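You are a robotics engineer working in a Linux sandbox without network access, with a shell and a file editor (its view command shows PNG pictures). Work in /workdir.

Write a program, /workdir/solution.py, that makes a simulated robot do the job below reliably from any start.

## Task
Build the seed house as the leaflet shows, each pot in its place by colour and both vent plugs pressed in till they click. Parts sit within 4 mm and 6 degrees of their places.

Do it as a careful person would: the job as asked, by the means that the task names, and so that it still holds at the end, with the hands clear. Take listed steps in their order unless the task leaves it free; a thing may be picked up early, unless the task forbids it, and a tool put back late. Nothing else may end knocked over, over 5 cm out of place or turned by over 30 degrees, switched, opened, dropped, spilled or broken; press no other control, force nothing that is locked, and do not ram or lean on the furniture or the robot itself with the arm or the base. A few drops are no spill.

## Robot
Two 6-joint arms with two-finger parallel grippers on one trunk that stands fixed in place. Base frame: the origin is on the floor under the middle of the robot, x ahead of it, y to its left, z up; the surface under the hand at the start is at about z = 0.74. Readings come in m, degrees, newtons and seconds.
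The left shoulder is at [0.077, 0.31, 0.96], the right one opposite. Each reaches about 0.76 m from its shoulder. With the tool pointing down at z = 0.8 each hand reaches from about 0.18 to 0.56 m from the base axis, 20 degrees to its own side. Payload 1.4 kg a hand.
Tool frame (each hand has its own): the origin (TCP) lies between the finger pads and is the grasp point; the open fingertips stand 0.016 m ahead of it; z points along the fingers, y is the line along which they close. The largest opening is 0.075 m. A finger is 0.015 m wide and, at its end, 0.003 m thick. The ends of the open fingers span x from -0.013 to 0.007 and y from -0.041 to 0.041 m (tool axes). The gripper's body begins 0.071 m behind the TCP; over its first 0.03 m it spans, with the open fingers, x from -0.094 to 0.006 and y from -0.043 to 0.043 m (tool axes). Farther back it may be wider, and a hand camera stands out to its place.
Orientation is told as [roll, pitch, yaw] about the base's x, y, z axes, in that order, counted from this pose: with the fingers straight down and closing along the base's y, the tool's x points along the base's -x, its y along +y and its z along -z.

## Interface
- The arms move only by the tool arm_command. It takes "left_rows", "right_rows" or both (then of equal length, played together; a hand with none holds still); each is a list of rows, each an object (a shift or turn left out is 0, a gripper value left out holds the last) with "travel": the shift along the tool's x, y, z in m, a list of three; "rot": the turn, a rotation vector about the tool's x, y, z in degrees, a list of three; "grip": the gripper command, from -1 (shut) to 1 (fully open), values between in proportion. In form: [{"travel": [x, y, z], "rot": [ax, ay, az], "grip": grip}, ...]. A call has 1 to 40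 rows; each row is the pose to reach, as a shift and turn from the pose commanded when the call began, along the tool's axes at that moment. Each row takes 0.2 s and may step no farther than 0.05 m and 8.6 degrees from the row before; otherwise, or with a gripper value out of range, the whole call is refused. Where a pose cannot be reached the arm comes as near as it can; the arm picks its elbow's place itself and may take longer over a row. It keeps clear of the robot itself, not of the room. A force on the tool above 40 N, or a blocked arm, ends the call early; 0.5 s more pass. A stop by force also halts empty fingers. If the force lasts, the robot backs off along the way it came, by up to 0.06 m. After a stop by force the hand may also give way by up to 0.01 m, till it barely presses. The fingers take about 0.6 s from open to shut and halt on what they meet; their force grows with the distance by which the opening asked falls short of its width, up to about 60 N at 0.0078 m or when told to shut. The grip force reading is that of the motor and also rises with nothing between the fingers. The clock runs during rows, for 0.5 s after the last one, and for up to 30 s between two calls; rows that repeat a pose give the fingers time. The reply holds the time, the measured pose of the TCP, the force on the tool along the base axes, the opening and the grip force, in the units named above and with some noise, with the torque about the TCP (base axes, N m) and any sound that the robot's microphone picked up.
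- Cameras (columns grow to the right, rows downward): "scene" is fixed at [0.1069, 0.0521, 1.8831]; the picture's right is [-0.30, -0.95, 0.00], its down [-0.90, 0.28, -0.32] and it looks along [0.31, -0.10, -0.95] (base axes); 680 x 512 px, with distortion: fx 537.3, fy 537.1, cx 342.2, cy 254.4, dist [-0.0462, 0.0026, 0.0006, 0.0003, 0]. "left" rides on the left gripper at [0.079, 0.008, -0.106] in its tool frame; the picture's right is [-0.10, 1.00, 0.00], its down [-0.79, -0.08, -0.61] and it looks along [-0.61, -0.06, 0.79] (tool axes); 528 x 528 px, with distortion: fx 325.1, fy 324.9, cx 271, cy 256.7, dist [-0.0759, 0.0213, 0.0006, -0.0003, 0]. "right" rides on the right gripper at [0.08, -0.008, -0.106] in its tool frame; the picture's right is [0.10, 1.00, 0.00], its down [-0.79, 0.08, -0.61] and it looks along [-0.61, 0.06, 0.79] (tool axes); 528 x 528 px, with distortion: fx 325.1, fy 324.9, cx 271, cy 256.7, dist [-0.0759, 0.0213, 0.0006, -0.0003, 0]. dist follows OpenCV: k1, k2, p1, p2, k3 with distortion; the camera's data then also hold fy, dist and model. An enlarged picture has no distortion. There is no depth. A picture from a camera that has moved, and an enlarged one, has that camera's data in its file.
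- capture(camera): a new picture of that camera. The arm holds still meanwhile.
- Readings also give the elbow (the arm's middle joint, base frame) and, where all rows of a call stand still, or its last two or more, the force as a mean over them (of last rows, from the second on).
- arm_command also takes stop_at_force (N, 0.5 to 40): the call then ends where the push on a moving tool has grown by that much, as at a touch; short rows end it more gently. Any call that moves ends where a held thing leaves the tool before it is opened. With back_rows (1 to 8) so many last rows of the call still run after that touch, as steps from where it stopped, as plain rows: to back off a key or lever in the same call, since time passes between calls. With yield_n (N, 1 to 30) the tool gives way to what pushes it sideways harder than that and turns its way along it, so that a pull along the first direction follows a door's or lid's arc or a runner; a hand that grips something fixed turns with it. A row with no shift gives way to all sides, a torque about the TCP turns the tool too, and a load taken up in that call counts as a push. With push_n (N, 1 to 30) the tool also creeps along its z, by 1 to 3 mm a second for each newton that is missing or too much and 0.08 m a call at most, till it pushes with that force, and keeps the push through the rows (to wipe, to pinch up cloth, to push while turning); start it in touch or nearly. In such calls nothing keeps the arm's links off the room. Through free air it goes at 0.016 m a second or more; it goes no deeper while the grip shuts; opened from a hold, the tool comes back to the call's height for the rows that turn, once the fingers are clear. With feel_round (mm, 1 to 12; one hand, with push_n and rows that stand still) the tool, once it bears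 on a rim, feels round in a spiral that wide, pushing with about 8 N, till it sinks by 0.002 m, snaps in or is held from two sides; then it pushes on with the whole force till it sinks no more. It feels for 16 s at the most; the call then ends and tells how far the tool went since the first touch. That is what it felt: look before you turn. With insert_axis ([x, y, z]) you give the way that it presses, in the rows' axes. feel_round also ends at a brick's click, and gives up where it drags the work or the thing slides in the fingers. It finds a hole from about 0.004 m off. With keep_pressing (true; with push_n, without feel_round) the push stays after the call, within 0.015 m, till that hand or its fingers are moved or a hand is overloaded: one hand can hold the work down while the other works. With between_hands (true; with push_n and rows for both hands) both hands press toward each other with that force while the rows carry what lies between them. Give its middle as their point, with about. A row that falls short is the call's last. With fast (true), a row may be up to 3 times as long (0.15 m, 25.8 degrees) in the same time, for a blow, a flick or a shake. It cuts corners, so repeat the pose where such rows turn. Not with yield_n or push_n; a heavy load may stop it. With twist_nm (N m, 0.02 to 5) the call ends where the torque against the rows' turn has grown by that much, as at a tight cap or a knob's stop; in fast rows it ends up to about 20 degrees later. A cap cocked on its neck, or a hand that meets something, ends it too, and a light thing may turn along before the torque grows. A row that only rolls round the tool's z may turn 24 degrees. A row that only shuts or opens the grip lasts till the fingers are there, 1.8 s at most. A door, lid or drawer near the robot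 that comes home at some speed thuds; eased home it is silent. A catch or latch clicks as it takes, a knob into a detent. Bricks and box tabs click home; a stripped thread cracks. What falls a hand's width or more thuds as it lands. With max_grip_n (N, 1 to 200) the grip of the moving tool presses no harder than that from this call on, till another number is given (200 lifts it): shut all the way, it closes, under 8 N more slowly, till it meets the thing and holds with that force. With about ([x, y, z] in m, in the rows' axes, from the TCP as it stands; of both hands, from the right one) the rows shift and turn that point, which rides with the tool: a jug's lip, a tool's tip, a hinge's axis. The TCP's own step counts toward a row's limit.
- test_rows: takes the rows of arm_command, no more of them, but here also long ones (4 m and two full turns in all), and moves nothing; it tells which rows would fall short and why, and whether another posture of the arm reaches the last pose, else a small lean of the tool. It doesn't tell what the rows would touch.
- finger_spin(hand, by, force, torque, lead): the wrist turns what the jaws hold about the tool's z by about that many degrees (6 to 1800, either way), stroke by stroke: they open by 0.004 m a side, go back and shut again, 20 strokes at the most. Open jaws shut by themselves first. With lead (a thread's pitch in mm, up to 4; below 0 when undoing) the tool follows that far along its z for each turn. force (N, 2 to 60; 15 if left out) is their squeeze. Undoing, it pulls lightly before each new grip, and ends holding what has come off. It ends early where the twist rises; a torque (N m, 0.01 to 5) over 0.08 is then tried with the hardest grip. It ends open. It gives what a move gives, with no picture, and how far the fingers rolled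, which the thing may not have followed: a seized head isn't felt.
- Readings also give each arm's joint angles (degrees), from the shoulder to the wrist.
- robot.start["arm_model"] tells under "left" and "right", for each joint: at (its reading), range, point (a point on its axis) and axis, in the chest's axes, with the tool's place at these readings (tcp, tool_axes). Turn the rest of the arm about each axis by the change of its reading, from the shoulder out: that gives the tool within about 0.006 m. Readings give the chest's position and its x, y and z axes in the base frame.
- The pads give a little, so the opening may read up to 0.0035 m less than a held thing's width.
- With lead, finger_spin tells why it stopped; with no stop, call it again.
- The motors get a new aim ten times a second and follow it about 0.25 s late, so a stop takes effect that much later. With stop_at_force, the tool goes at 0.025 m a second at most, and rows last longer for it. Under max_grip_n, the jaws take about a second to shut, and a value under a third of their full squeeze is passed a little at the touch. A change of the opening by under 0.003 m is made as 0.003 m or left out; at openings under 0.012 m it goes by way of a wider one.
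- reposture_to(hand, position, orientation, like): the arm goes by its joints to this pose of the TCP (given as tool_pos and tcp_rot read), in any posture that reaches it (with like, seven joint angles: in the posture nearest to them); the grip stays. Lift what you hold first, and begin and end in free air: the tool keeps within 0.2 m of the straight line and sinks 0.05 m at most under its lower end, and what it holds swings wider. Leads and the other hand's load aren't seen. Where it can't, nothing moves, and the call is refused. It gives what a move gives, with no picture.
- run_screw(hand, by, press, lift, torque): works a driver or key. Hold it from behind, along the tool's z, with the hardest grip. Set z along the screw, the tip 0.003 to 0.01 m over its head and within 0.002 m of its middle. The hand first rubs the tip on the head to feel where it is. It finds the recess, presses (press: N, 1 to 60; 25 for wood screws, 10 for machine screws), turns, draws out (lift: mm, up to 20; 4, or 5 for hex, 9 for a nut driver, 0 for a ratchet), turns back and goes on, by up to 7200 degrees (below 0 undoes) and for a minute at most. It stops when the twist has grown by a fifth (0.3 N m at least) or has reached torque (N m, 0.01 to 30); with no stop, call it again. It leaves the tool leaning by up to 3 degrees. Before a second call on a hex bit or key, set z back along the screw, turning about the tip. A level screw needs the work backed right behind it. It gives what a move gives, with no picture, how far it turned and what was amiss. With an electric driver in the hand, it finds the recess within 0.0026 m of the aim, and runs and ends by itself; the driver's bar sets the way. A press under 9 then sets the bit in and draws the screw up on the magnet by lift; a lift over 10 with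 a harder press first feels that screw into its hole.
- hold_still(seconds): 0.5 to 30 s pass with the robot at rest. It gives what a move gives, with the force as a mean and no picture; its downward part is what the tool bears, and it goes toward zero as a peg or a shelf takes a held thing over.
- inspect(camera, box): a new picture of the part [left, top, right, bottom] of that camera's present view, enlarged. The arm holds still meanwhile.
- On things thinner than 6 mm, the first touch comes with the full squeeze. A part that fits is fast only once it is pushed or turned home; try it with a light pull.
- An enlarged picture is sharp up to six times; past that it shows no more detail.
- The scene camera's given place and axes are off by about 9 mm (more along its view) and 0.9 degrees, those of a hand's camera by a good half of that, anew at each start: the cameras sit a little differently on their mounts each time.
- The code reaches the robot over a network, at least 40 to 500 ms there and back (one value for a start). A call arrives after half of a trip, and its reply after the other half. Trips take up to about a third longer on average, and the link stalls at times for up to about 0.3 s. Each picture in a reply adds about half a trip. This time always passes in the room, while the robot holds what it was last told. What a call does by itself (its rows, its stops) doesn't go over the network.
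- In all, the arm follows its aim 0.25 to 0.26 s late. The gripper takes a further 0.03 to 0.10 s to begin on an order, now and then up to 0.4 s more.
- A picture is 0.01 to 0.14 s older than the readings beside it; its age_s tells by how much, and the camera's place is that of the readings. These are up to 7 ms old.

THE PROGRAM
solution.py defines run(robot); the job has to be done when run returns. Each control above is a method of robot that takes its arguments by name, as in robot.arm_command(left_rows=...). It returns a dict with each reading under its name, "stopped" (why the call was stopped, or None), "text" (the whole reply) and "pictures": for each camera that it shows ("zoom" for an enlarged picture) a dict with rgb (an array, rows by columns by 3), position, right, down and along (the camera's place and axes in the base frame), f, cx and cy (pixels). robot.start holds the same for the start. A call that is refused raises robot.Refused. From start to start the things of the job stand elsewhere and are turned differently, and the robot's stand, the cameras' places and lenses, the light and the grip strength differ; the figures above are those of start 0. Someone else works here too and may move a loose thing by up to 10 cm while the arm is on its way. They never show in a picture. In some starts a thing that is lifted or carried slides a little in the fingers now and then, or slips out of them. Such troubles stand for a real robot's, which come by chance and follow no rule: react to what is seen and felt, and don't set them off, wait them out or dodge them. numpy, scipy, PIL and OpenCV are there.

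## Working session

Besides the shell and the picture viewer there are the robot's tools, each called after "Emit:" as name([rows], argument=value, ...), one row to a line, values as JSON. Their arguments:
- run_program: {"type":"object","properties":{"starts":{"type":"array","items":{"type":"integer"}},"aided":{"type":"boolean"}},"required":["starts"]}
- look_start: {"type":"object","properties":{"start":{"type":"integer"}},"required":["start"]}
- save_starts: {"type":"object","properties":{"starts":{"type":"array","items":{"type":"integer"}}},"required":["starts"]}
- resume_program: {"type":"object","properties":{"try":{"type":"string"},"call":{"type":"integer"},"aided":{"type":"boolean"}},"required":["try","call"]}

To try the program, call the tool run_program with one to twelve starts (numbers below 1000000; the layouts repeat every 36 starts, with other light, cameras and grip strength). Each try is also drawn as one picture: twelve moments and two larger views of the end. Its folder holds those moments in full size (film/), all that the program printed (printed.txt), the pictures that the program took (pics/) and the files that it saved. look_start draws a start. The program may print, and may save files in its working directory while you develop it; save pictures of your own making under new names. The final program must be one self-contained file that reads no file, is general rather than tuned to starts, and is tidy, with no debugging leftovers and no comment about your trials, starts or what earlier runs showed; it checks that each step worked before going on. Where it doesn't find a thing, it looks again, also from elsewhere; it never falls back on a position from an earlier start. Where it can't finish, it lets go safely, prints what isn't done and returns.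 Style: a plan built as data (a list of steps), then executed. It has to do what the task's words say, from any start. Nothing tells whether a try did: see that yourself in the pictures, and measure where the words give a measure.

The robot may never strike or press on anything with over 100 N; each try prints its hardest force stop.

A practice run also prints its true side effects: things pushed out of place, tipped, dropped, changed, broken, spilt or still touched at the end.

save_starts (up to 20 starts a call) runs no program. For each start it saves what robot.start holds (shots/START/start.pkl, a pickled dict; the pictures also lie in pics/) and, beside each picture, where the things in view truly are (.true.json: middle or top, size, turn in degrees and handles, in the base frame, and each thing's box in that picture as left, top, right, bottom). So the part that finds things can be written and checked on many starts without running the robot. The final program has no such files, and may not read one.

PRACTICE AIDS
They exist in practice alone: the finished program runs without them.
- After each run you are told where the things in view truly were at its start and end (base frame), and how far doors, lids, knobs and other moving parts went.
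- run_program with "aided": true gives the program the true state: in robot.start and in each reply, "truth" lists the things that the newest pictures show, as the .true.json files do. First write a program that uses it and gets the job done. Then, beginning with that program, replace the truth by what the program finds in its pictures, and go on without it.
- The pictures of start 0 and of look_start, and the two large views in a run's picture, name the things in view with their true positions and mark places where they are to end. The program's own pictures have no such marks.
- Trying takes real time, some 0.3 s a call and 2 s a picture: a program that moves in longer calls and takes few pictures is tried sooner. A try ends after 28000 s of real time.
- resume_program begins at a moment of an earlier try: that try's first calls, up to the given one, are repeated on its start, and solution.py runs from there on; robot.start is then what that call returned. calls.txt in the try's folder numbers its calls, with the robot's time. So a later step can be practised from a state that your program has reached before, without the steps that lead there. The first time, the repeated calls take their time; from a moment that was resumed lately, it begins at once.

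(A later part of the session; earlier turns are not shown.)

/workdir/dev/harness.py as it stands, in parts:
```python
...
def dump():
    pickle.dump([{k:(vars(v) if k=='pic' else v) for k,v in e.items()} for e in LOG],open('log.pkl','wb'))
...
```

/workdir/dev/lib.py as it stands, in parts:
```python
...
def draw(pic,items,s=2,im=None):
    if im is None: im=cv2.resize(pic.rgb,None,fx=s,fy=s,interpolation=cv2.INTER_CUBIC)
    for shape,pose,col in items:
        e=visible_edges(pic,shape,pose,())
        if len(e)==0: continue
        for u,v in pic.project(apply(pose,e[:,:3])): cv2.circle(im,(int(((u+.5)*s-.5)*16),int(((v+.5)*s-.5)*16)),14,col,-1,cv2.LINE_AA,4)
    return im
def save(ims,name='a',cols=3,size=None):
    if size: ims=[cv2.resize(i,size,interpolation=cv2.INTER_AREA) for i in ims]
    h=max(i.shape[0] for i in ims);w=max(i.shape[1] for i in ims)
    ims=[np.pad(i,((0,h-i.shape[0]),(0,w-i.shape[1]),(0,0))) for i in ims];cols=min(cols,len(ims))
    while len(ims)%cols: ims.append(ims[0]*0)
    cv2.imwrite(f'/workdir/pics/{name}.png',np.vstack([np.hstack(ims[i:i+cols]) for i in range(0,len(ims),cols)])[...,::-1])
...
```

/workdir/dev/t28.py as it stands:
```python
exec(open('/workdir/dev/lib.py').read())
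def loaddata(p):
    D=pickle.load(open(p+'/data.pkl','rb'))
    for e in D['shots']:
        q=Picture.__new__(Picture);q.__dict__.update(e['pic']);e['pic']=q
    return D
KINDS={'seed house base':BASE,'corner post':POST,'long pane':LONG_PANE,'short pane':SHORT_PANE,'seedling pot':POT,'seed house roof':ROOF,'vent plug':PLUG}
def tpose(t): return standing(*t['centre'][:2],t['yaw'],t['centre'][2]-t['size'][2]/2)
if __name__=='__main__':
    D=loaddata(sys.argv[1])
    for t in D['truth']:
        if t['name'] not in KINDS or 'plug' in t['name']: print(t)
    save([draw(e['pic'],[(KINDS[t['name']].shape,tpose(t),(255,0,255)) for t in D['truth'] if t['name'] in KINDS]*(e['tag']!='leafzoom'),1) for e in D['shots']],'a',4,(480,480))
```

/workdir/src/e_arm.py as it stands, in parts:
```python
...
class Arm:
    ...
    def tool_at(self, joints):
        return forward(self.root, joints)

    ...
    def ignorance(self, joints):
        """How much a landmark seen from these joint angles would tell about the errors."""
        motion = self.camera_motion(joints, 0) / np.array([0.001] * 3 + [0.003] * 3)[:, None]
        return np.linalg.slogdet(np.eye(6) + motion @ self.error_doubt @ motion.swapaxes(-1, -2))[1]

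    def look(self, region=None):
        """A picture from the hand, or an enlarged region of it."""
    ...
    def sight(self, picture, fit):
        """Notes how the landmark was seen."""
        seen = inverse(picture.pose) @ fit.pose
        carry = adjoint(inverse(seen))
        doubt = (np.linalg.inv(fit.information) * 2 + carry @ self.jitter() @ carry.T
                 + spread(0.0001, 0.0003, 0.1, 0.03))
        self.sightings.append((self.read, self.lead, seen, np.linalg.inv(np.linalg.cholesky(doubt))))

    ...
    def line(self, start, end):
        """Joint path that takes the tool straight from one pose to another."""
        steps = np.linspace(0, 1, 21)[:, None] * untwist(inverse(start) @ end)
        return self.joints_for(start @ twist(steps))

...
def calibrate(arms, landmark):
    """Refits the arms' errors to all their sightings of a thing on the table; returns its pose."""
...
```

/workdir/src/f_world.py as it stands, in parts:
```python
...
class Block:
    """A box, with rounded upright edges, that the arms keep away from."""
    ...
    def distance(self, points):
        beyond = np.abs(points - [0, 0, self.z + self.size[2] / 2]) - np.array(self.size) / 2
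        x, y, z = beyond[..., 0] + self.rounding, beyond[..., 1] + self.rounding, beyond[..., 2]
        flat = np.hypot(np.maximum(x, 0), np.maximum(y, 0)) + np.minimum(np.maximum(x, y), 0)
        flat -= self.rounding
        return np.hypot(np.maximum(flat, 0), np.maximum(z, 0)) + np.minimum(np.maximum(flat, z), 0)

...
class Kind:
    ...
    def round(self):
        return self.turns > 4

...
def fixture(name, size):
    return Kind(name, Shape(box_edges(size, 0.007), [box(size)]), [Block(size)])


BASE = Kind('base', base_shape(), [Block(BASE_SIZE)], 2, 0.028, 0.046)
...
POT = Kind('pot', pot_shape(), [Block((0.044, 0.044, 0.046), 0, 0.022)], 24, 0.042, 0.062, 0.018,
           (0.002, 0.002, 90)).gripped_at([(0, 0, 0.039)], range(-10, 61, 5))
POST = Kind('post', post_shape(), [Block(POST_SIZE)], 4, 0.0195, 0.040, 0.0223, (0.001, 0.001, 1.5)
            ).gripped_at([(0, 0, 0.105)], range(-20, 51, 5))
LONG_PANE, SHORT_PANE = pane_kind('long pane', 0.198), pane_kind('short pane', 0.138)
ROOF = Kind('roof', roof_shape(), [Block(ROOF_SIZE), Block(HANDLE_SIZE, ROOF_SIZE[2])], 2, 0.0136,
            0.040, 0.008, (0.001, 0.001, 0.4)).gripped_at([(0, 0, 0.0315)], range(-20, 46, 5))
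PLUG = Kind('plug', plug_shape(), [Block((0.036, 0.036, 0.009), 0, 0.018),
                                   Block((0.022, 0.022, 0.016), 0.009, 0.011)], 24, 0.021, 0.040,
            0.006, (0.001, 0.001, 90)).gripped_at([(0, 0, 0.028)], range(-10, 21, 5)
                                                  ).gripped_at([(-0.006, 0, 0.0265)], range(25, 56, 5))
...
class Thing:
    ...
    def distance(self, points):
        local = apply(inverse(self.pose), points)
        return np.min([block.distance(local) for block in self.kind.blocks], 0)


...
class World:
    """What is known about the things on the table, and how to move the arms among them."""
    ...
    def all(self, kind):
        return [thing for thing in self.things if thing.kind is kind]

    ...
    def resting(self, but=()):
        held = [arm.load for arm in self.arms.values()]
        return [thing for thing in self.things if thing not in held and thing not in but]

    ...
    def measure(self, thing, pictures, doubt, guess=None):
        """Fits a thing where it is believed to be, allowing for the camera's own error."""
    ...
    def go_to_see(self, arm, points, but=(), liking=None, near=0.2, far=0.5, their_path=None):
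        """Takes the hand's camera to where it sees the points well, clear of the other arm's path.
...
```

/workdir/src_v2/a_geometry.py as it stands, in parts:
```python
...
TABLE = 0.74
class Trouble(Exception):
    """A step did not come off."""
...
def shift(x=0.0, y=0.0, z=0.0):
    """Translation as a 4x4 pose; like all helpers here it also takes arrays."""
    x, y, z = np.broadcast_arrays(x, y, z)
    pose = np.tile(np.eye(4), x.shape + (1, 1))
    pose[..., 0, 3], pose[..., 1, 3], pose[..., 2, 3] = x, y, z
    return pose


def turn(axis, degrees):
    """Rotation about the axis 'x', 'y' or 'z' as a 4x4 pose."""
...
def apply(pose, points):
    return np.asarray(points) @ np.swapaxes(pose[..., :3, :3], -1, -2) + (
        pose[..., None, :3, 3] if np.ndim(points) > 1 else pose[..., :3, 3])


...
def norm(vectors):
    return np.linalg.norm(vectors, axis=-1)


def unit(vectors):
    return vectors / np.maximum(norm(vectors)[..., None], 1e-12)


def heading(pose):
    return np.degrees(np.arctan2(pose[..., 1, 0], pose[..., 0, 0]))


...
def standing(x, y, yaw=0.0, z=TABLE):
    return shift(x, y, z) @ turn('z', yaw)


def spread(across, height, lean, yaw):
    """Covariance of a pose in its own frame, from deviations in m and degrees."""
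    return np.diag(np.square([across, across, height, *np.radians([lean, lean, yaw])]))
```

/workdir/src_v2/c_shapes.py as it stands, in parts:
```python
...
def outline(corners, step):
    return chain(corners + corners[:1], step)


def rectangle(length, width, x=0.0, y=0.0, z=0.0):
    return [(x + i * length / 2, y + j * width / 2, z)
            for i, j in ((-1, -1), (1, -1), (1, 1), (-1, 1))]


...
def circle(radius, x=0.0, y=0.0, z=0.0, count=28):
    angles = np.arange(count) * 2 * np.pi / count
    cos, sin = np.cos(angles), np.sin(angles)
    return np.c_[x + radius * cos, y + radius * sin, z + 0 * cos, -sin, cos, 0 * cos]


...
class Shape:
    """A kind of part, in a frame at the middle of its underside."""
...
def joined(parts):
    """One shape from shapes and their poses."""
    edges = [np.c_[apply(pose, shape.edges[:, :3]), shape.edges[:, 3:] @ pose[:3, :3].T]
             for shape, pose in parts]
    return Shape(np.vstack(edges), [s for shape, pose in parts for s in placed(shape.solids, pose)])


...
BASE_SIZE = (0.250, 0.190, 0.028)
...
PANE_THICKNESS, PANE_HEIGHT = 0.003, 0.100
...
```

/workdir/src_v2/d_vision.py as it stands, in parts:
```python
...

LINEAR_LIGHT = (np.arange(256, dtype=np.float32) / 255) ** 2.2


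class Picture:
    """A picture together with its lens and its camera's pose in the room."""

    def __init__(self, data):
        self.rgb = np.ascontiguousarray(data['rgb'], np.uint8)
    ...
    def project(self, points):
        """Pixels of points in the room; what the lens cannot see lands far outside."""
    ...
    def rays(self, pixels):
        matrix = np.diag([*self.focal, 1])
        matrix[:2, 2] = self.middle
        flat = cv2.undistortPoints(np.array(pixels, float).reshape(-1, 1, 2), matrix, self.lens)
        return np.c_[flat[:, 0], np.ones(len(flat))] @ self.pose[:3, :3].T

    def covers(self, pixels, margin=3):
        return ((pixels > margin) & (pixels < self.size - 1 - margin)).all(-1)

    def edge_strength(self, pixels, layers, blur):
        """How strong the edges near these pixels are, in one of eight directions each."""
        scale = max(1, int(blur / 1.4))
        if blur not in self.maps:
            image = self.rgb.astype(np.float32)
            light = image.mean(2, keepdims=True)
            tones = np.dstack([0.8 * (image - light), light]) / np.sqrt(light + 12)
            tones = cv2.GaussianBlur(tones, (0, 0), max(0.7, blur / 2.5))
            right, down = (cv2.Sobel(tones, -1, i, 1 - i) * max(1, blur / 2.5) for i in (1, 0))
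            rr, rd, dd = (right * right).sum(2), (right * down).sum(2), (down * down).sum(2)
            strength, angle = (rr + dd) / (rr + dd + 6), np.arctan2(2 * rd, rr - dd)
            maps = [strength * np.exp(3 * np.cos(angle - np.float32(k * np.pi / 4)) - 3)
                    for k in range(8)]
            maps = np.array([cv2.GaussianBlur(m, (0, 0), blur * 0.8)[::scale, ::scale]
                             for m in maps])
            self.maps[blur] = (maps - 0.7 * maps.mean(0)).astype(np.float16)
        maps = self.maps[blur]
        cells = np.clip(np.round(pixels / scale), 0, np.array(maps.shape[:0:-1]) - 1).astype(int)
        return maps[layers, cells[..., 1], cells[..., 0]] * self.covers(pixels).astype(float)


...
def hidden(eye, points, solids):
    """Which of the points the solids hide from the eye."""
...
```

View /workdir/pics/a.png

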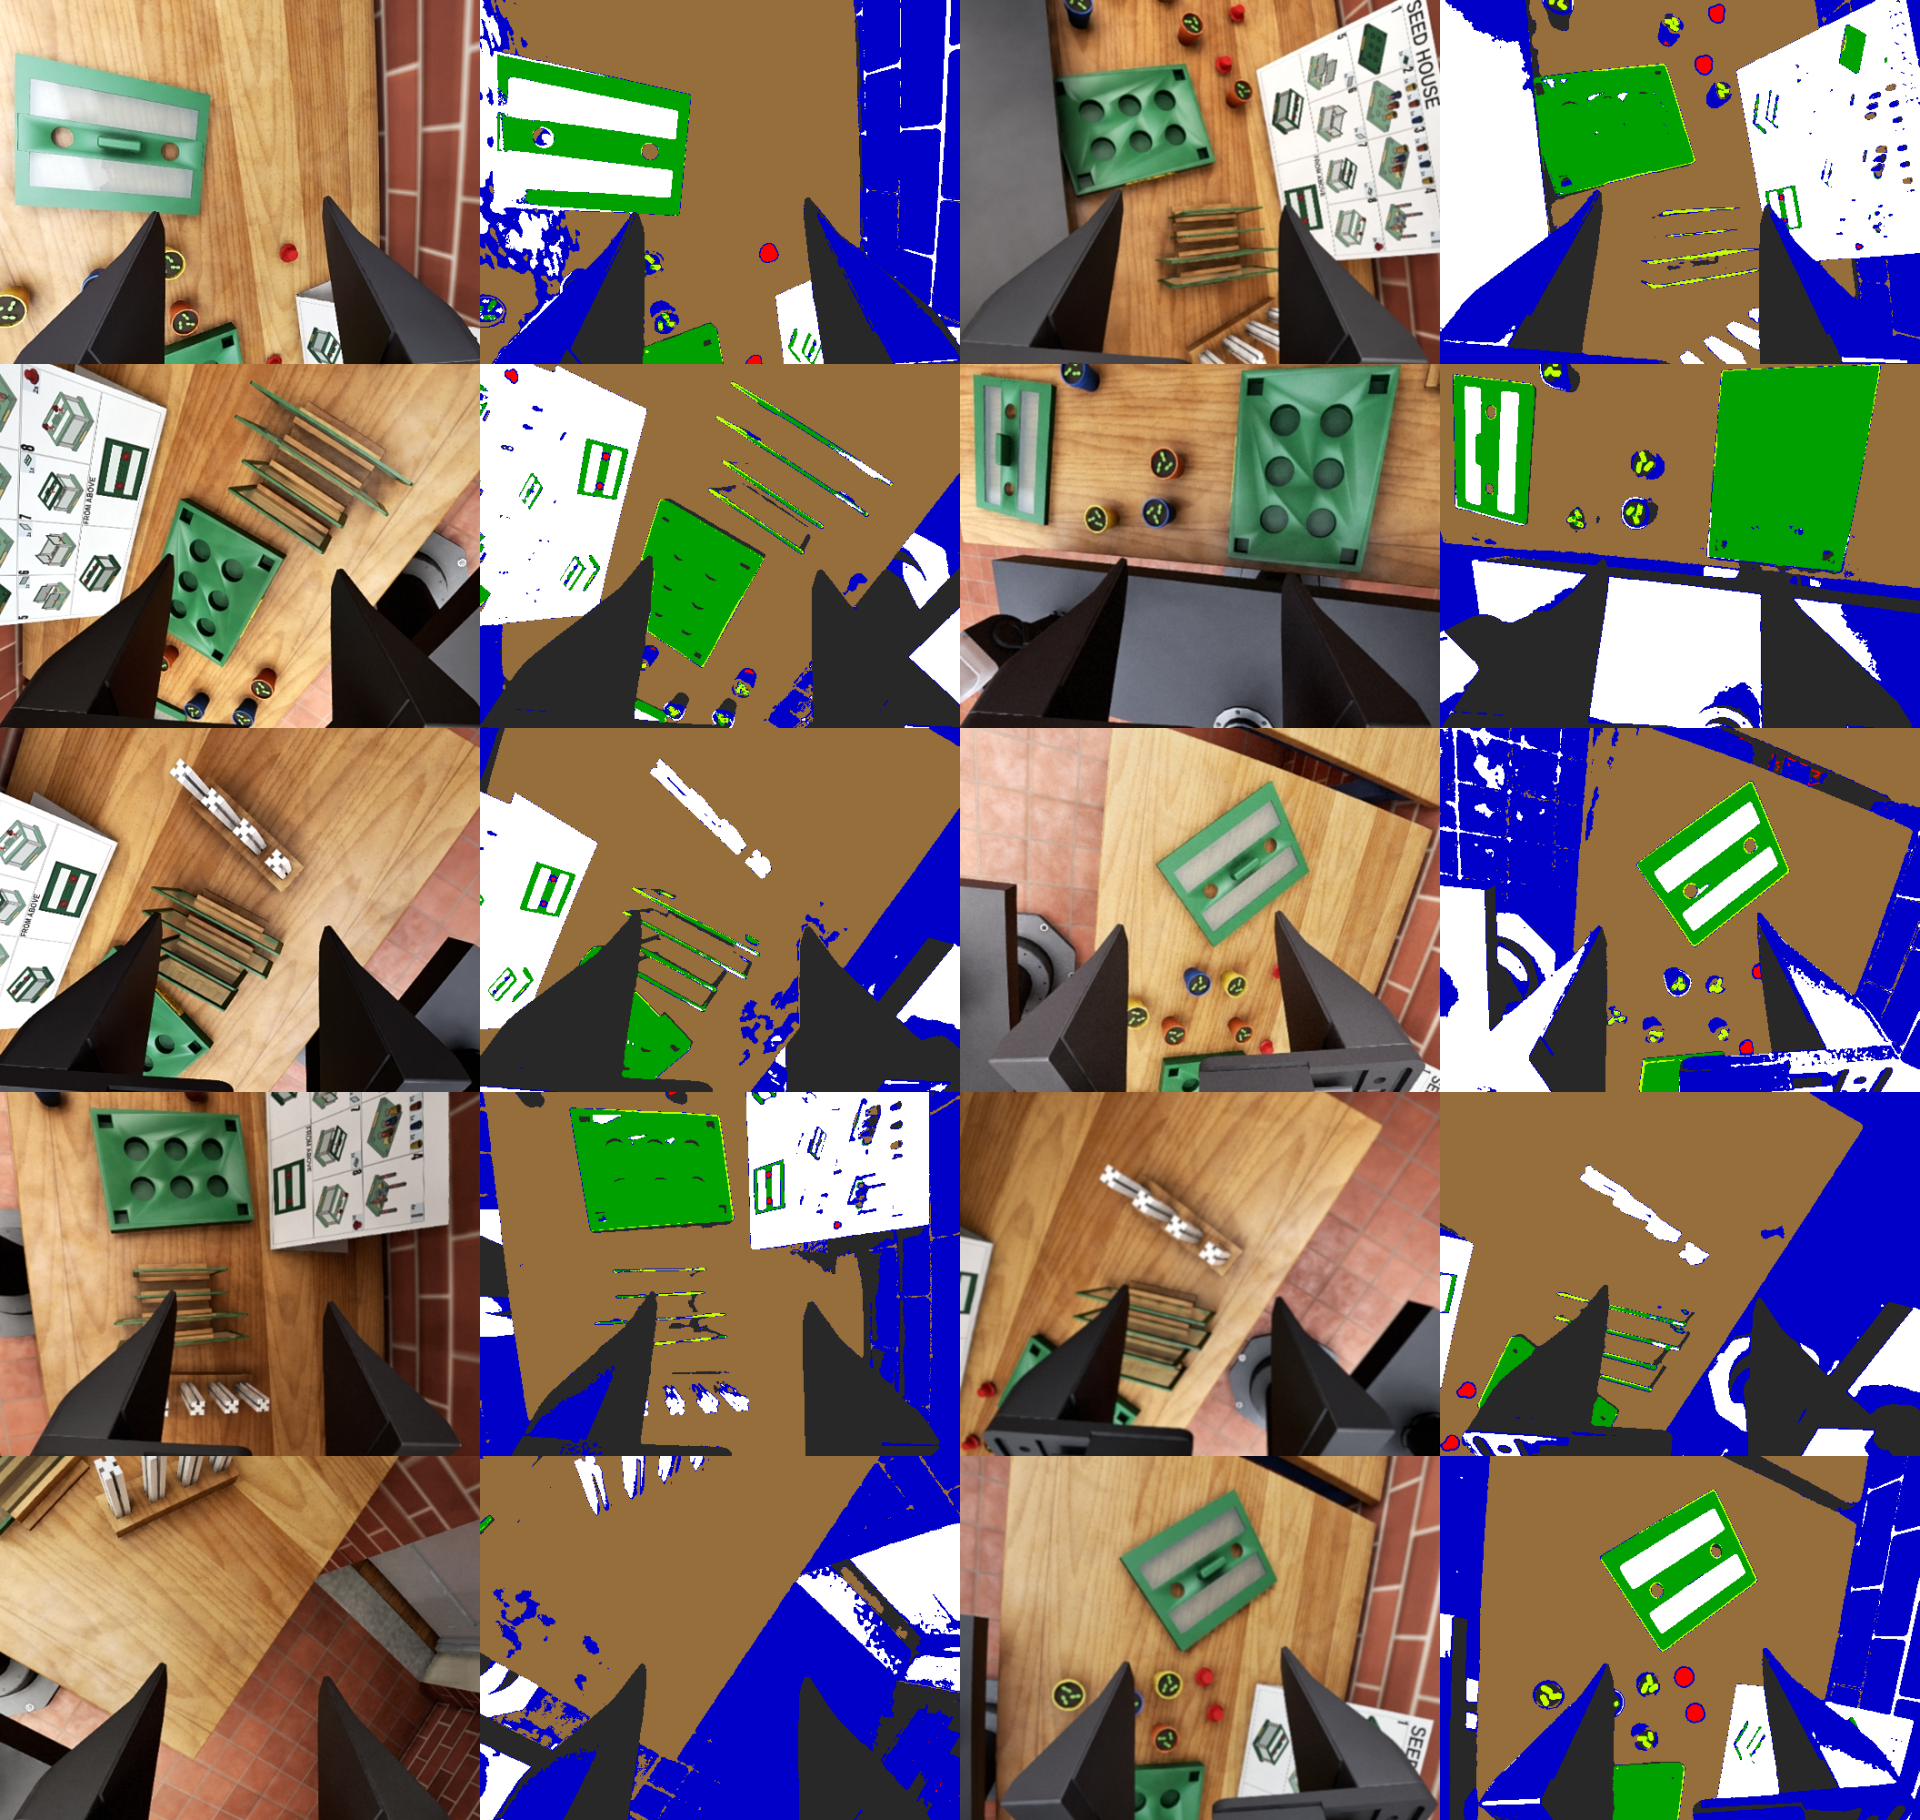

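```bash
cd /workdir && cat > dev/t35.py <<'E'
exec(open('/workdir/dev/t28.py').read().split("if __name__")[0])
seen={}
for p in glob.glob('runs/03[01]_start*'):
    for t in loaddata(p)['truth']:
        if 'holder' in t['name']: seen[t['name']]=t
for s in range(36):
    for f in glob.glob(f'shots/{s}/pics/*.true.json'):
        for t in json.load(open(f))['things']:
            if t['name'] not in KINDS: seen[t['name']]=t
print(seen)
A=pickle.load(open('dev/layouts.pkl','rb'))
print(np.array([t['centre'][:2] for T,_ in A.values() for t in T if 'plug' in t['name']]).round(2).tolist())
E
python3 dev/t35.py; cat dev/leaf0.py | head -30
```

```text
{}
[[0.48, 0.18], [0.58, 0.09]]
import pickle,numpy as np,cv2
out=[]
for s in range(36):
    d=pickle.load(open(f'shots/{s}/start.pkl','rb'));im=d['pictures']['scene']['rgb']
    hsv=cv2.cvtColor(im,cv2.COLOR_RGB2HSV)
    m=((hsv[...,1]<70)&(hsv[...,2]>110)).astype(np.uint8)
    m=cv2.morphologyEx(m,cv2.MORPH_OPEN,np.ones((3,3)))
    cs,hi=cv2.findContours(m,cv2.RETR_CCOMP,cv2.CHAIN_APPROX_SIMPLE)
    best=None
    for i,c in enumerate(cs):
        if hi[0,i,3]>=0: continue
        nh=int((hi[0,:,3]==i).sum())
        h=cv2.convexHull(c);q=cv2.approxPolyDP(h,0.03*cv2.arcLength(h,True),True)
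        if len(q)==4 and cv2.contourArea(h)>4000 and (best is None or nh>best[0]): best=(nh,q[:,0].astype(np.float32))
    if best is None or best[0]<5: continue
    q=best[1]; p=d['pictures']['scene']
    # order: highest two = top
    from ortho import proj
    up=proj(p,np.array([[.75,0,.8],[.85,0,1.0],[.75,-.1,.8]]));u=up[1]-up[0];r=up[2]-up[0]
    c=np.linalg.solve(np.array([r,u]).T,(q-q.mean(0)).T).T
    o=np.argsort(-np.arctan2(c[:,1]/c[:,1].std(),c[:,0]/c[:,0].std()))
    H=cv2.getPerspectiveTransform(q[o],np.float32([[0,0],[600,0],[600,450],[0,450]]))
    w=cv2.warpPerspective(im,H,(600,450),flags=cv2.INTER_CUBIC)[40:180,140:460].copy()
    cv2.putText(w,str(s),(0,135),0,.8,(255,0,255),2);out.append(w)
while len(out)%4: out.append(out[0]*0)
cv2.imwrite('pics/leaf.png',np.vstack([np.hstack(out[i:i+4]) for i in range(0,len(out),4)])[...,::-1])
```

```bash
cd /workdir && python3 - <<'E'
s=open('src/d_vision.py').read()
s=s.replace('''    def edge_strength(''','''    def tint(self, name):
        """A map that is 1 where the picture has this tint, -2 where not, 0 where it cannot tell."""
        if name not in self.maps:
            colour = cv2.GaussianBlur(self.rgb, (0, 0), 0.8).astype(np.float32).transpose(2, 0, 1)
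            hits = TINTS[name.split()[-1]](*colour)
            hits = ~hits if name.startswith('not') else cv2.dilate(np.uint8(hits), np.ones((3, 3)))
            pixels = np.stack(np.meshgrid(*[np.arange(4, side, 8) for side in self.size]), -1)
            eye = self.pose[:3, 3]
            blind = hidden(eye, eye + 0.4 * unit(self.rays(pixels)), self.blinds)
            blind = cv2.resize(np.uint8(blind).reshape(pixels.shape[:2]) * 255, self.size)
            self.maps[name] = np.int8(3 * hits - 2.0) * np.pad(blind[1:-1, 1:-1] == 0, 1)
        return self.maps[name]

    def edge_strength(''')
s=s.replace('''LINEAR_LIGHT = (np.arange(256, dtype=np.float32) / 255) ** 2.2
''','''LINEAR_LIGHT = (np.arange(256, dtype=np.float32) / 255) ** 2.2
TINTS = {'green': lambda r, g, b: (g > r + 3) & (g > b + 4 + 0.04 * g),
         'sprout': lambda r, g, b: (g > r + 3) & (g - b > 0.35 * g) & (r > b) & (g > 45),
         'red': lambda r, g, b: (r > 1.9 * g + 15) & (g - b < 0.1 * r),
         'white': lambda r, g, b: np.minimum(r, b) > np.maximum(0.7 * np.maximum(r, g), 60),
         'wood': lambda r, g, b: (r > 1.15 * b) & (g - b > 0.35 * (r - b)) & (r > g)}
''')
open('src/d_vision.py','w').write(s)
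E
cat > src/g_survey.py <<'E'
# ---------------------------------------------------------------- finding the things

def zone(name, size):
    """A space to keep out of, which hides nothing."""
    return Kind(name, Shape(np.zeros((0, 6)), []), [Block(size)])


def lattice(xs, ys, zs):
    return np.array(list(itertools.product(xs, ys, zs)), float)


def frame_points(length, width, z, step):
    return outline(rectangle(length, width, z=z), step)[:, :3]


def pane_marks(kind):
    end, top = kind.blocks[0].size[0] / 2, PANE_HEIGHT - 0.002
    return {'green': lattice(np.linspace(0.008 - end, end - 0.008, 10), [0], [top]),
            'not green': lattice([-end - 0.016, end + 0.016], [0], [top])}


UNSEEN = zone('unseen', (0.8, 1.8, 0.16))
FAR_SIDE = zone('far side', (0.4, 1.8, 0.3))
RACK, HOLDER = fixture('rack', (0.11, 0.17, 0.024)), fixture('holder', (0.2, 0.05, 0.026))
LEAFLET = Kind('leaflet', Shape(outline(rectangle(0.297, 0.42), 0.01), []),
               [Block((0.297, 0.42, 0.15), -0.15)])
# Points of each kind, and around it, with the tint that they show.
MARKS = {
    BASE: {'green': lattice(np.linspace(-0.113, 0.113, 6), np.linspace(-0.083, 0.083, 4), [0.028]),
           'not green': frame_points(0.29, 0.23, 0.028, 0.06)},
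    ROOF: {'green': np.vstack([frame_points(0.222, 0.155, 0.012, 0.04), lattice([-0.04, 0.04], [0], [0.012])]),
           'not green': np.vstack([frame_points(0.27, 0.21, 0.012, 0.06),
                                   lattice(np.linspace(-0.08, 0.08, 4), [-0.045, 0.045], [0.012])])},
    POT: {'sprout': circle(0.007, z=0.046, count=12)[:, :3],
          'not green': circle(0.026, z=0.046, count=8)[:, :3],
          'not wood': circle(0.012, z=0.046, count=4)[:, :3]},
    PLUG: {'red': circle(0.009, z=0.012, count=8)[:, :3],
           'not red': circle(0.03, z=0.012, count=8)[:, :3]},
    POST: {'white': np.vstack([lattice([-0.005, 0.005], [-0.005, 0.005], [0.124]), [(0, 0, 0.07)]]),
           'not white': lattice([0], [-0.026, 0.026], [0.124])},
    LONG_PANE: pane_marks(LONG_PANE), SHORT_PANE: pane_marks(SHORT_PANE), RACK: {}, HOLDER: {},
    LEAFLET: {'white': frame_points(0.277, 0.4, 0, 0.07), 'not white': frame_points(0.33, 0.45, 0, 0.07)}}
# How the things stand about: kinds with their poses, how many such groups there are, yaws to try.
GROUPS = {
    'base': ([(BASE, shift())], 1, range(0, 180, 4)),
    'leaflet': ([(LEAFLET, shift(z=0.129) @ turn('y', -60))], 1, range(-40, 41, 3)),
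    'roof': ([(ROOF, shift())], 1, range(0, 180, 4)),
    'rack': ([(RACK, shift())] + [(kind, shift(0, 0.036 * i - 0.054, 0.006)) for i, kind in
                                  enumerate([LONG_PANE, LONG_PANE, SHORT_PANE, SHORT_PANE])],
             1, range(0, 360, 3)),
    'holder': ([(HOLDER, shift())] + [(POST, shift(0.052 * i - 0.078, 0, 0.006)) for i in range(4)],
               1, range(0, 180, 3)),
    'pots': ([(POT, shift())], 6, [0]),
    'plugs': ([(PLUG, shift())], 2, [0])}
CELL, RIM = 0.004, 68
CELLS = np.stack(np.meshgrid(np.arange(0.14 - RIM * CELL, 0.86 + RIM * CELL, CELL),
                             np.arange(-0.6 - RIM * CELL, 0.74 + RIM * CELL, CELL),
                             [TABLE], indexing='ij'), -1)[:, :, 0]


def top_view(pictures, tint, height):
    """How much the pictures speak for this tint at a height over each cell of the table."""
    view = np.zeros(CELLS.shape[:2], np.float32)
    for picture in pictures:
        towards = CELLS + [0, 0, height] - picture.pose[:3, 3]
        weight = np.clip(2 * towards[..., 2] ** 2 / (towards ** 2).sum(-1) - 0.5, 0, 1)
        pixels = picture.project(CELLS[weight > 0] + [0, 0, height])
        if len(pixels):
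            columns, rows = np.clip(np.round(pixels), 0, picture.size - 1).astype(int).T
            view[weight > 0] += weight[weight > 0] * picture.tint(tint)[rows, columns]
    return view


def candidates(pictures, parts, yaws):
    """Poses on the table at which the tints fit a group of parts, the best first."""
    marks = [(tint, apply(place, point)) for kind, place in parts
             for tint, points in MARKS[kind].items() for point in points]
    keys = [(tint, round(point[2], 3)) for tint, point in marks]
    views = {key: top_view(pictures, *key) for key in set(keys)}
    rows, columns = np.array(CELLS.shape[:2]) - 2 * RIM
    best, best_yaw = np.zeros((2, rows, columns), np.float32)
    for yaw in yaws:
        steps = apply(turn('z', yaw), [point for _, point in marks])[:, :2] / CELL + RIM
        score = sum(views[key][i:i + rows, j:j + columns]
                    for key, (i, j) in zip(keys, np.clip(np.round(steps), 0, 2 * RIM).astype(int)))
        score = cv2.GaussianBlur(score, (0, 0), 0.8) / len(marks)
        best, best_yaw = np.maximum(best, score), np.where(score > best, yaw, best_yaw)
    peaks = np.argwhere((best > 0.03) & (best == cv2.dilate(best, np.ones((9, 9)))))
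    return [standing(*CELLS[i + RIM, j + RIM, :2], best_yaw[i, j])
            for i, j in sorted(peaks, key=lambda peak: -best[tuple(peak)])]


def confirm(world, pictures, parts, guess):
    """Fits a group's edges in the pictures that show it best; gives its pose, or None."""
    kinds = [kind for kind, _ in parts]
    shape = joined([(kind.shape, place) for kind, place in parts if MARKS[kind]])
    group = Thing(kinds[0] if kinds[0].round else Kind('group', shape, []), guess)
    points, blinds = apply(guess, shape.edges[:, :3]), world.blinds([])

    def shown(picture):
        eye = picture.pose[:3, 3]
        share = np.mean(picture.covers(picture.project(points))
                        & ~hidden(eye, points, picture.blinds + blinds))
        return (share > 0.45) * share ** 2 / norm(eye - guess[:3, 3])

    for picture in sorted(filter(shown, pictures), key=shown, reverse=True)[:3]:
        fit = world.measure(group, [picture], spread(0.004, 0.001, 0.3, 2))
        DBG.append((kinds[0].name, guess, fit))
        if fit.agreement > 0.55:
            return standing(*fit.pose[:2, 3], heading(fit.pose))
    return None


def detect(world, pictures, name, count):
    """Adds to the world up to so many groups of one sort that the pictures show."""
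    parts, _, yaws = GROUPS[name]
    found = []
    for guess in candidates(pictures, parts, yaws)[:count + 10]:
        if len(found) == count:
            break
        if all(thing.distance(guess[:3, 3] + [0, 0, 0.01]) > 0.008 or not len(thing.kind.shape.edges)
               for thing in world.resting()):
            pose = confirm(world, pictures, parts, guess)
            if pose is not None:
                found.append([Thing(kind, pose @ place) for kind, place in parts])
                world.things += found[-1]
    return found


def look_at(world, arm, x, y):
    """A picture of the table around a spot, from well above."""
    def liking(joints, towards):
        return 25 * (arm.tool_at(joints) @ arm.mount)[:, 2, 3] - 4 * towards[:, 2]

    world.go_to_see(arm, apply(standing(x, y), rectangle(0.16, 0.16)), liking=liking, near=0.27, far=0.6)
    return world.look(arm)[0]


def get_to_know(world, arm):
    """Learns the arm's errors by looking at the base from where they are least known."""
    base = world.base
    for _ in range(12):
        points = apply(base.pose, rectangle(0.22, 0.16, z=BASE_SIZE[2]))
        world.go_to_see(arm, points, [base], near=0.2, far=0.42,
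                        liking=lambda joints, towards: arm.ignorance(joints) - 3 * towards[:, 2])
        pictures = world.look(arm)
        fit = world.measure(base, pictures, spread(0.008, 0.002, 0.3, 2))
        if fit.agreement > 0.6:
            arm.sight(pictures[0], fit)
            base.pose = calibrate([arm for arm in world.arms.values() if arm.sightings], fit.pose)
        if len(arm.sightings) >= 6:
            return
    raise Trouble(f'the {arm.side} hand does not get to see the base')
E
cat > dev/t36.py <<'E'
exec(open('/workdir/dev/t28.py').read().split("if __name__")[0])
class FakeRobot:
    def __init__(s,n): s.start=pickle.load(open(f'/workdir/shots/{n%36}/start.pkl','rb'))
OUT={};ims=[]
for s in map(int,sys.argv[1:]):
    p=glob.glob(f'runs/03[01]_start{s}')[0];D=loaddata(p);W=World(FakeRobot(s));P=[e['pic'] for e in D['shots'] if e['tag']=='survey'];line=[];DBG=[];t0=time.time()
    first=D['shots'][0]['pic'];f=detect(W,[first],'base',1);line.append('first %d %.2f'%(len(f),DBG[-1][2].agreement if DBG else 0));W.things=W.things[:2]
    for name,(parts,count,yaws) in GROUPS.items():
        DBG=[];f=detect(W,P,name,count);a=[d[2].agreement for d in DBG]
        line.append(f"{name} {len(f)}{'!!!' if len(f)<count else ''} {min([x for x in a if x>.55],default=0):.2f}"+(' rej'+','.join('%.2f'%x for x in a if x<=.55) if min(a,default=1)<=.55 else ''))
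    err=max(min([norm(t.pose[:2,3]-u['centre'][:2]) for t in W.all(KINDS[u['name']])],default=9) for u in D['truth'])
    print(s,' | '.join(line),'err %.0f'%(err*1000),'t %.0f'%(time.time()-t0),flush=True)
    pickle.dump([(t.kind.name,t.pose) for t in W.things[2:]],open(f'dev/found{s}.pkl','wb'))
    if len(sys.argv)==2: save([draw(q,[(t.kind.shape,t.pose,(255,0,255)) for t in W.things[2:]],1)[:420] for q in P],'a',4)
E
python3 dev/t36.py 14
```

```text
14 first 1 0.96 | base 1 0.95 | leaflet 1 0.75 | roof 1 0.87 | rack 1 0.73 | holder 1 0.81 | pots 6 0.75 | plugs 2 0.58 rej0.48,0.49 err 6 t 5
```

View /workdir/pics/a.png

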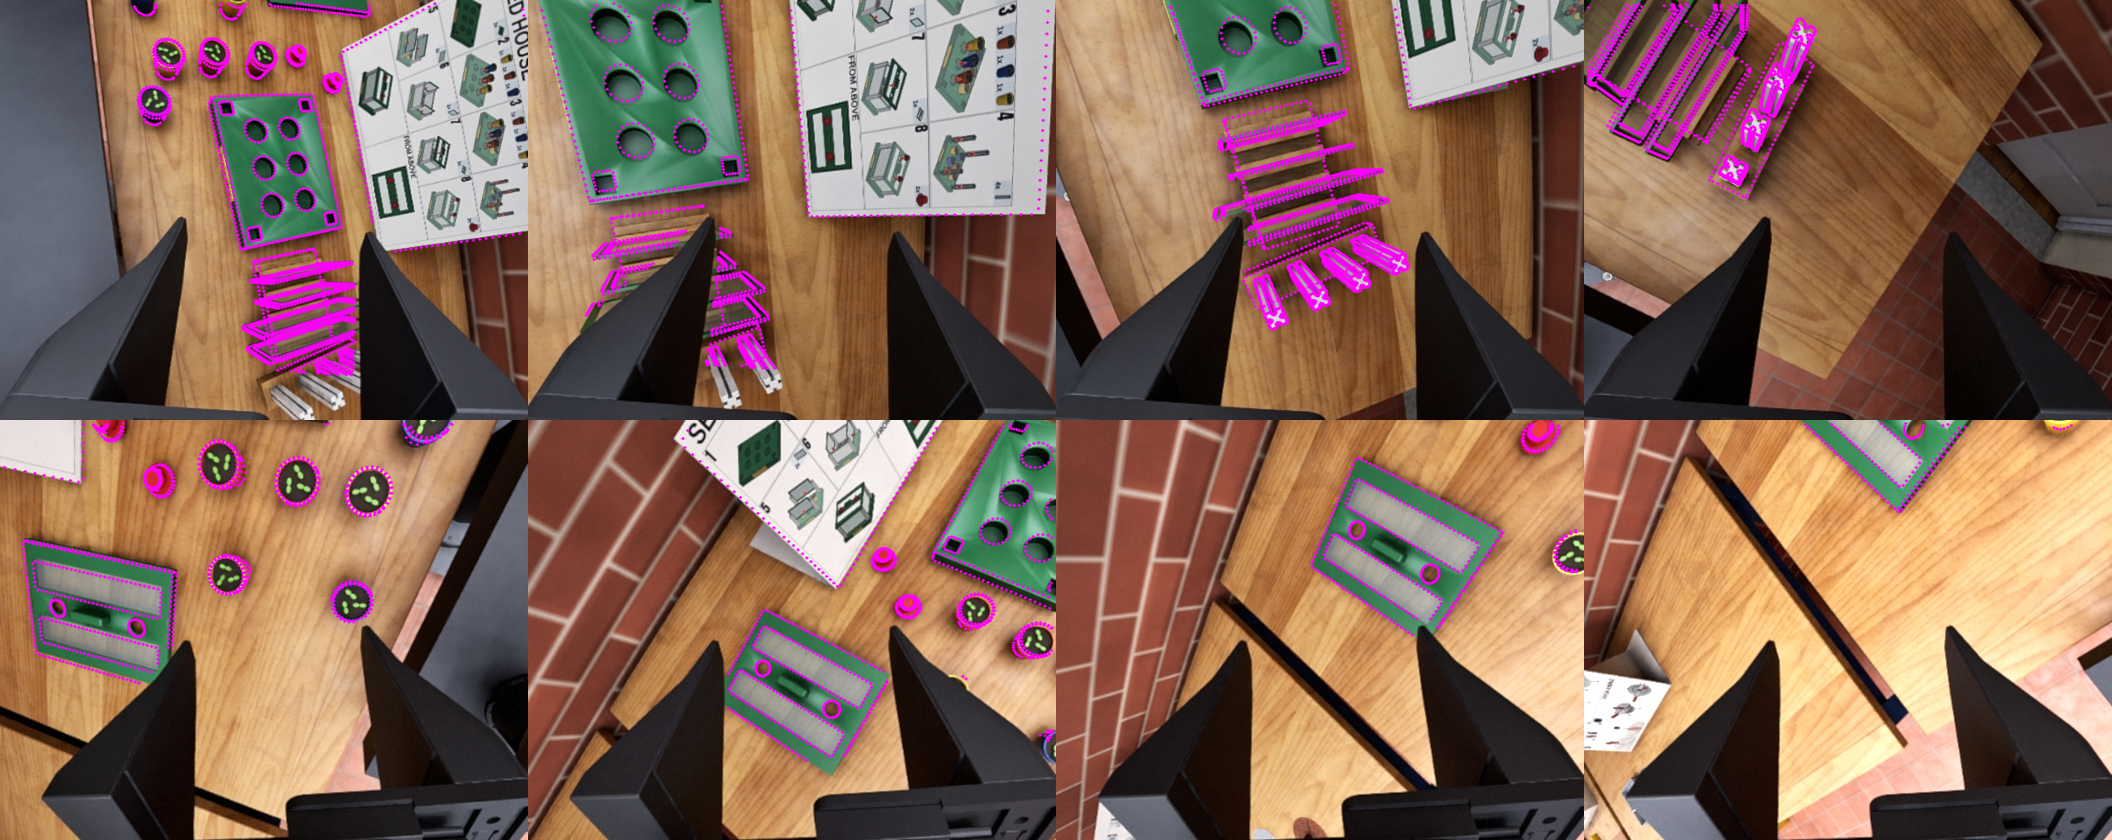

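```bash
cd /workdir && (OMP_NUM_THREADS=1 python3 dev/t36.py $(seq 0 11) > /tmp/o1 2>&1 & OMP_NUM_THREADS=1 python3 dev/t36.py $(seq 12 23) > /tmp/o2 2>&1; wait; cat /tmp/o1 /tmp/o2 | cut -c1-230)
```

```text
0 first 1 0.93 | base 1 0.96 | leaflet 1 0.99 | roof 1 0.89 | rack 1 0.57 | holder 1 0.80 | pots 6 0.78 | plugs 2 0.59 err 9 t 6
1 first 1 0.94 | base 1 0.97 | leaflet 1 0.68 | roof 1 0.86 | rack 1 0.71 | holder 1 0.74 | pots 2!!! 0.94 rej0.20,0.30,0.08 | plugs 2 0.70 err 221 t 6
2 first 1 0.99 | base 1 0.95 | leaflet 1 1.00 | roof 1 0.89 | rack 0!!! 0.00 | holder 1 0.80 | pots 6 0.65 | plugs 2 0.62 err 9000 t 5
3 first 1 0.98 | base 1 0.88 | leaflet 1 0.95 | roof 1 0.90 | rack 1 0.66 | holder 1 0.73 | pots 6 0.80 | plugs 2 0.55 err 11 t 5
4 first 1 0.98 | base 1 0.92 | leaflet 1 0.73 | roof 1 0.89 | rack 1 0.56 | holder 1 0.78 | pots 6 0.86 | plugs 2 0.60 rej0.53 err 17 t 5
5 first 1 0.96 | base 1 0.95 | leaflet 1 0.64 | roof 1 0.91 | rack 1 0.76 | holder 1 0.85 | pots 6 0.77 rej0.31,0.15 | plugs 2 0.58 err 10 t 6
6 first 1 0.95 | base 1 0.97 | leaflet 1 0.74 | roof 1 0.85 | rack 1 0.71 | holder 1 0.79 | pots 6 0.67 | plugs 2 0.61 rej0.53 err 14 t 6
7 first 1 0.96 | base 1 0.95 | leaflet 1 0.77 rej0.50 | roof 1 0.73 | rack 1 0.58 | holder 1 0.63 | pots 6 0.62 | plugs 1!!! 0.61 rej0.44,0.48,0.54,0.55,0.33,0.17,0.11,0.26 err 10 t 6
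8 first 1 0.92 | base 1 0.93 | leaflet 1 0.97 | roof 1 0.87 | rack 0!!! 0.00 | holder 1 0.77 | pots 6 0.79 | plugs 1!!! 0.61 rej0.55,0.54,0.53,0.52,0.31,0.27 err 9000 t 6
9 first 1 0.98 | base 1 0.97 | leaflet 1 0.91 | roof 1 0.80 | rack 1 0.78 | holder 1 0.84 | pots 6 0.55 rej0.51,0.53 | plugs 2 0.59 rej0.47,0.50 err 27 t 6
10 first 1 0.98 | base 1 0.97 | leaflet 1 0.70 | roof 1 0.95 | rack 1 0.65 | holder 1 0.91 | pots 6 0.86 | plugs 2 0.63 err 13 t 5
11 first 1 0.96 | base 1 0.99 | leaflet 1 0.98 | roof 1 0.83 | rack 1 0.82 | holder 1 0.82 | pots 5!!! 0.71 rej0.04,0.39,0.42,0.39,0.38,0.21 | plugs 2 0.59 err 94 t 6
12 first 1 0.90 | base 1 0.90 | leaflet 1 0.88 | roof 1 0.75 | rack 0!!! 0.00 | holder 1 0.76 | pots 5!!! 0.87 rej0.03,0.52,0.29,0.32 | plugs 2 0.56 err 9000 t 5
13 first 1 0.92 | base 1 0.97 | leaflet 1 1.00 | roof 1 0.95 | rack 1 0.65 | holder 1 0.73 | pots 6 0.73 | plugs 2 0.62 rej0.52 err 9 t 5
14 first 1 0.96 | base 1 0.95 | leaflet 1 0.75 | roof 1 0.87 | rack 1 0.73 | holder 1 0.81 | pots 6 0.75 | plugs 2 0.58 rej0.48,0.49 err 6 t 5
15 first 1 0.94 | base 1 0.99 | leaflet 1 1.00 | roof 1 0.93 | rack 1 0.66 | holder 1 0.70 | pots 6 0.77 | plugs 2 0.63 err 6 t 5
16 first 1 0.99 | base 1 0.96 | leaflet 1 0.94 | roof 1 0.83 | rack 1 0.81 | holder 1 0.96 | pots 5!!! 0.76 rej0.27,0.20,0.00,0.34,0.11,0.45,0.15,0.35 | plugs 2 0.61 rej0.47,0.44 err 73 t 7
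17 first 1 0.91 | base 1 0.95 | leaflet 1 0.68 | roof 1 0.85 | rack 1 0.69 | holder 1 0.81 | pots 6 0.57 rej0.51 | plugs 2 0.63 err 8 t 6
18 first 1 0.94 | base 1 0.99 | leaflet 1 0.75 | roof 1 0.81 | rack 1 0.67 rej0.51,0.43 | holder 1 0.93 | pots 6 0.55 | plugs 2 0.59 err 6 t 5
19 first 1 0.99 | base 1 0.94 | leaflet 1 1.00 | roof 1 0.77 | rack 1 0.80 | holder 1 0.83 | pots 6 0.78 | plugs 2 0.55 rej0.49 err 5 t 5
20 first 1 0.95 | base 1 0.97 | leaflet 1 0.77 | roof 1 0.86 | rack 1 0.75 | holder 1 0.84 | pots 4!!! 0.58 rej0.06,0.23 | plugs 2 0.56 err 93 t 5
21 first 0 0.34 | base 1 0.90 | leaflet 1 0.72 | roof 1 0.92 | rack 0!!! 0.00 | holder 1 0.69 | pots 6 0.57 | plugs 2 0.58 rej0.55,0.55,0.50 err 9000 t 6
22 first 1 0.98 | base 1 0.98 | leaflet 1 0.89 | roof 1 0.93 | rack 0!!! 0.00 | holder 1 0.82 | pots 6 0.75 | plugs 2 0.58 rej0.52 err 9000 t 5
23 first 1 0.97 | base 1 0.97 | leaflet 1 0.68 | roof 1 0.93 | rack 1 0.69 | holder 1 0.79 | pots 6 0.56 | plugs 2 0.64 err 84 t 6
```

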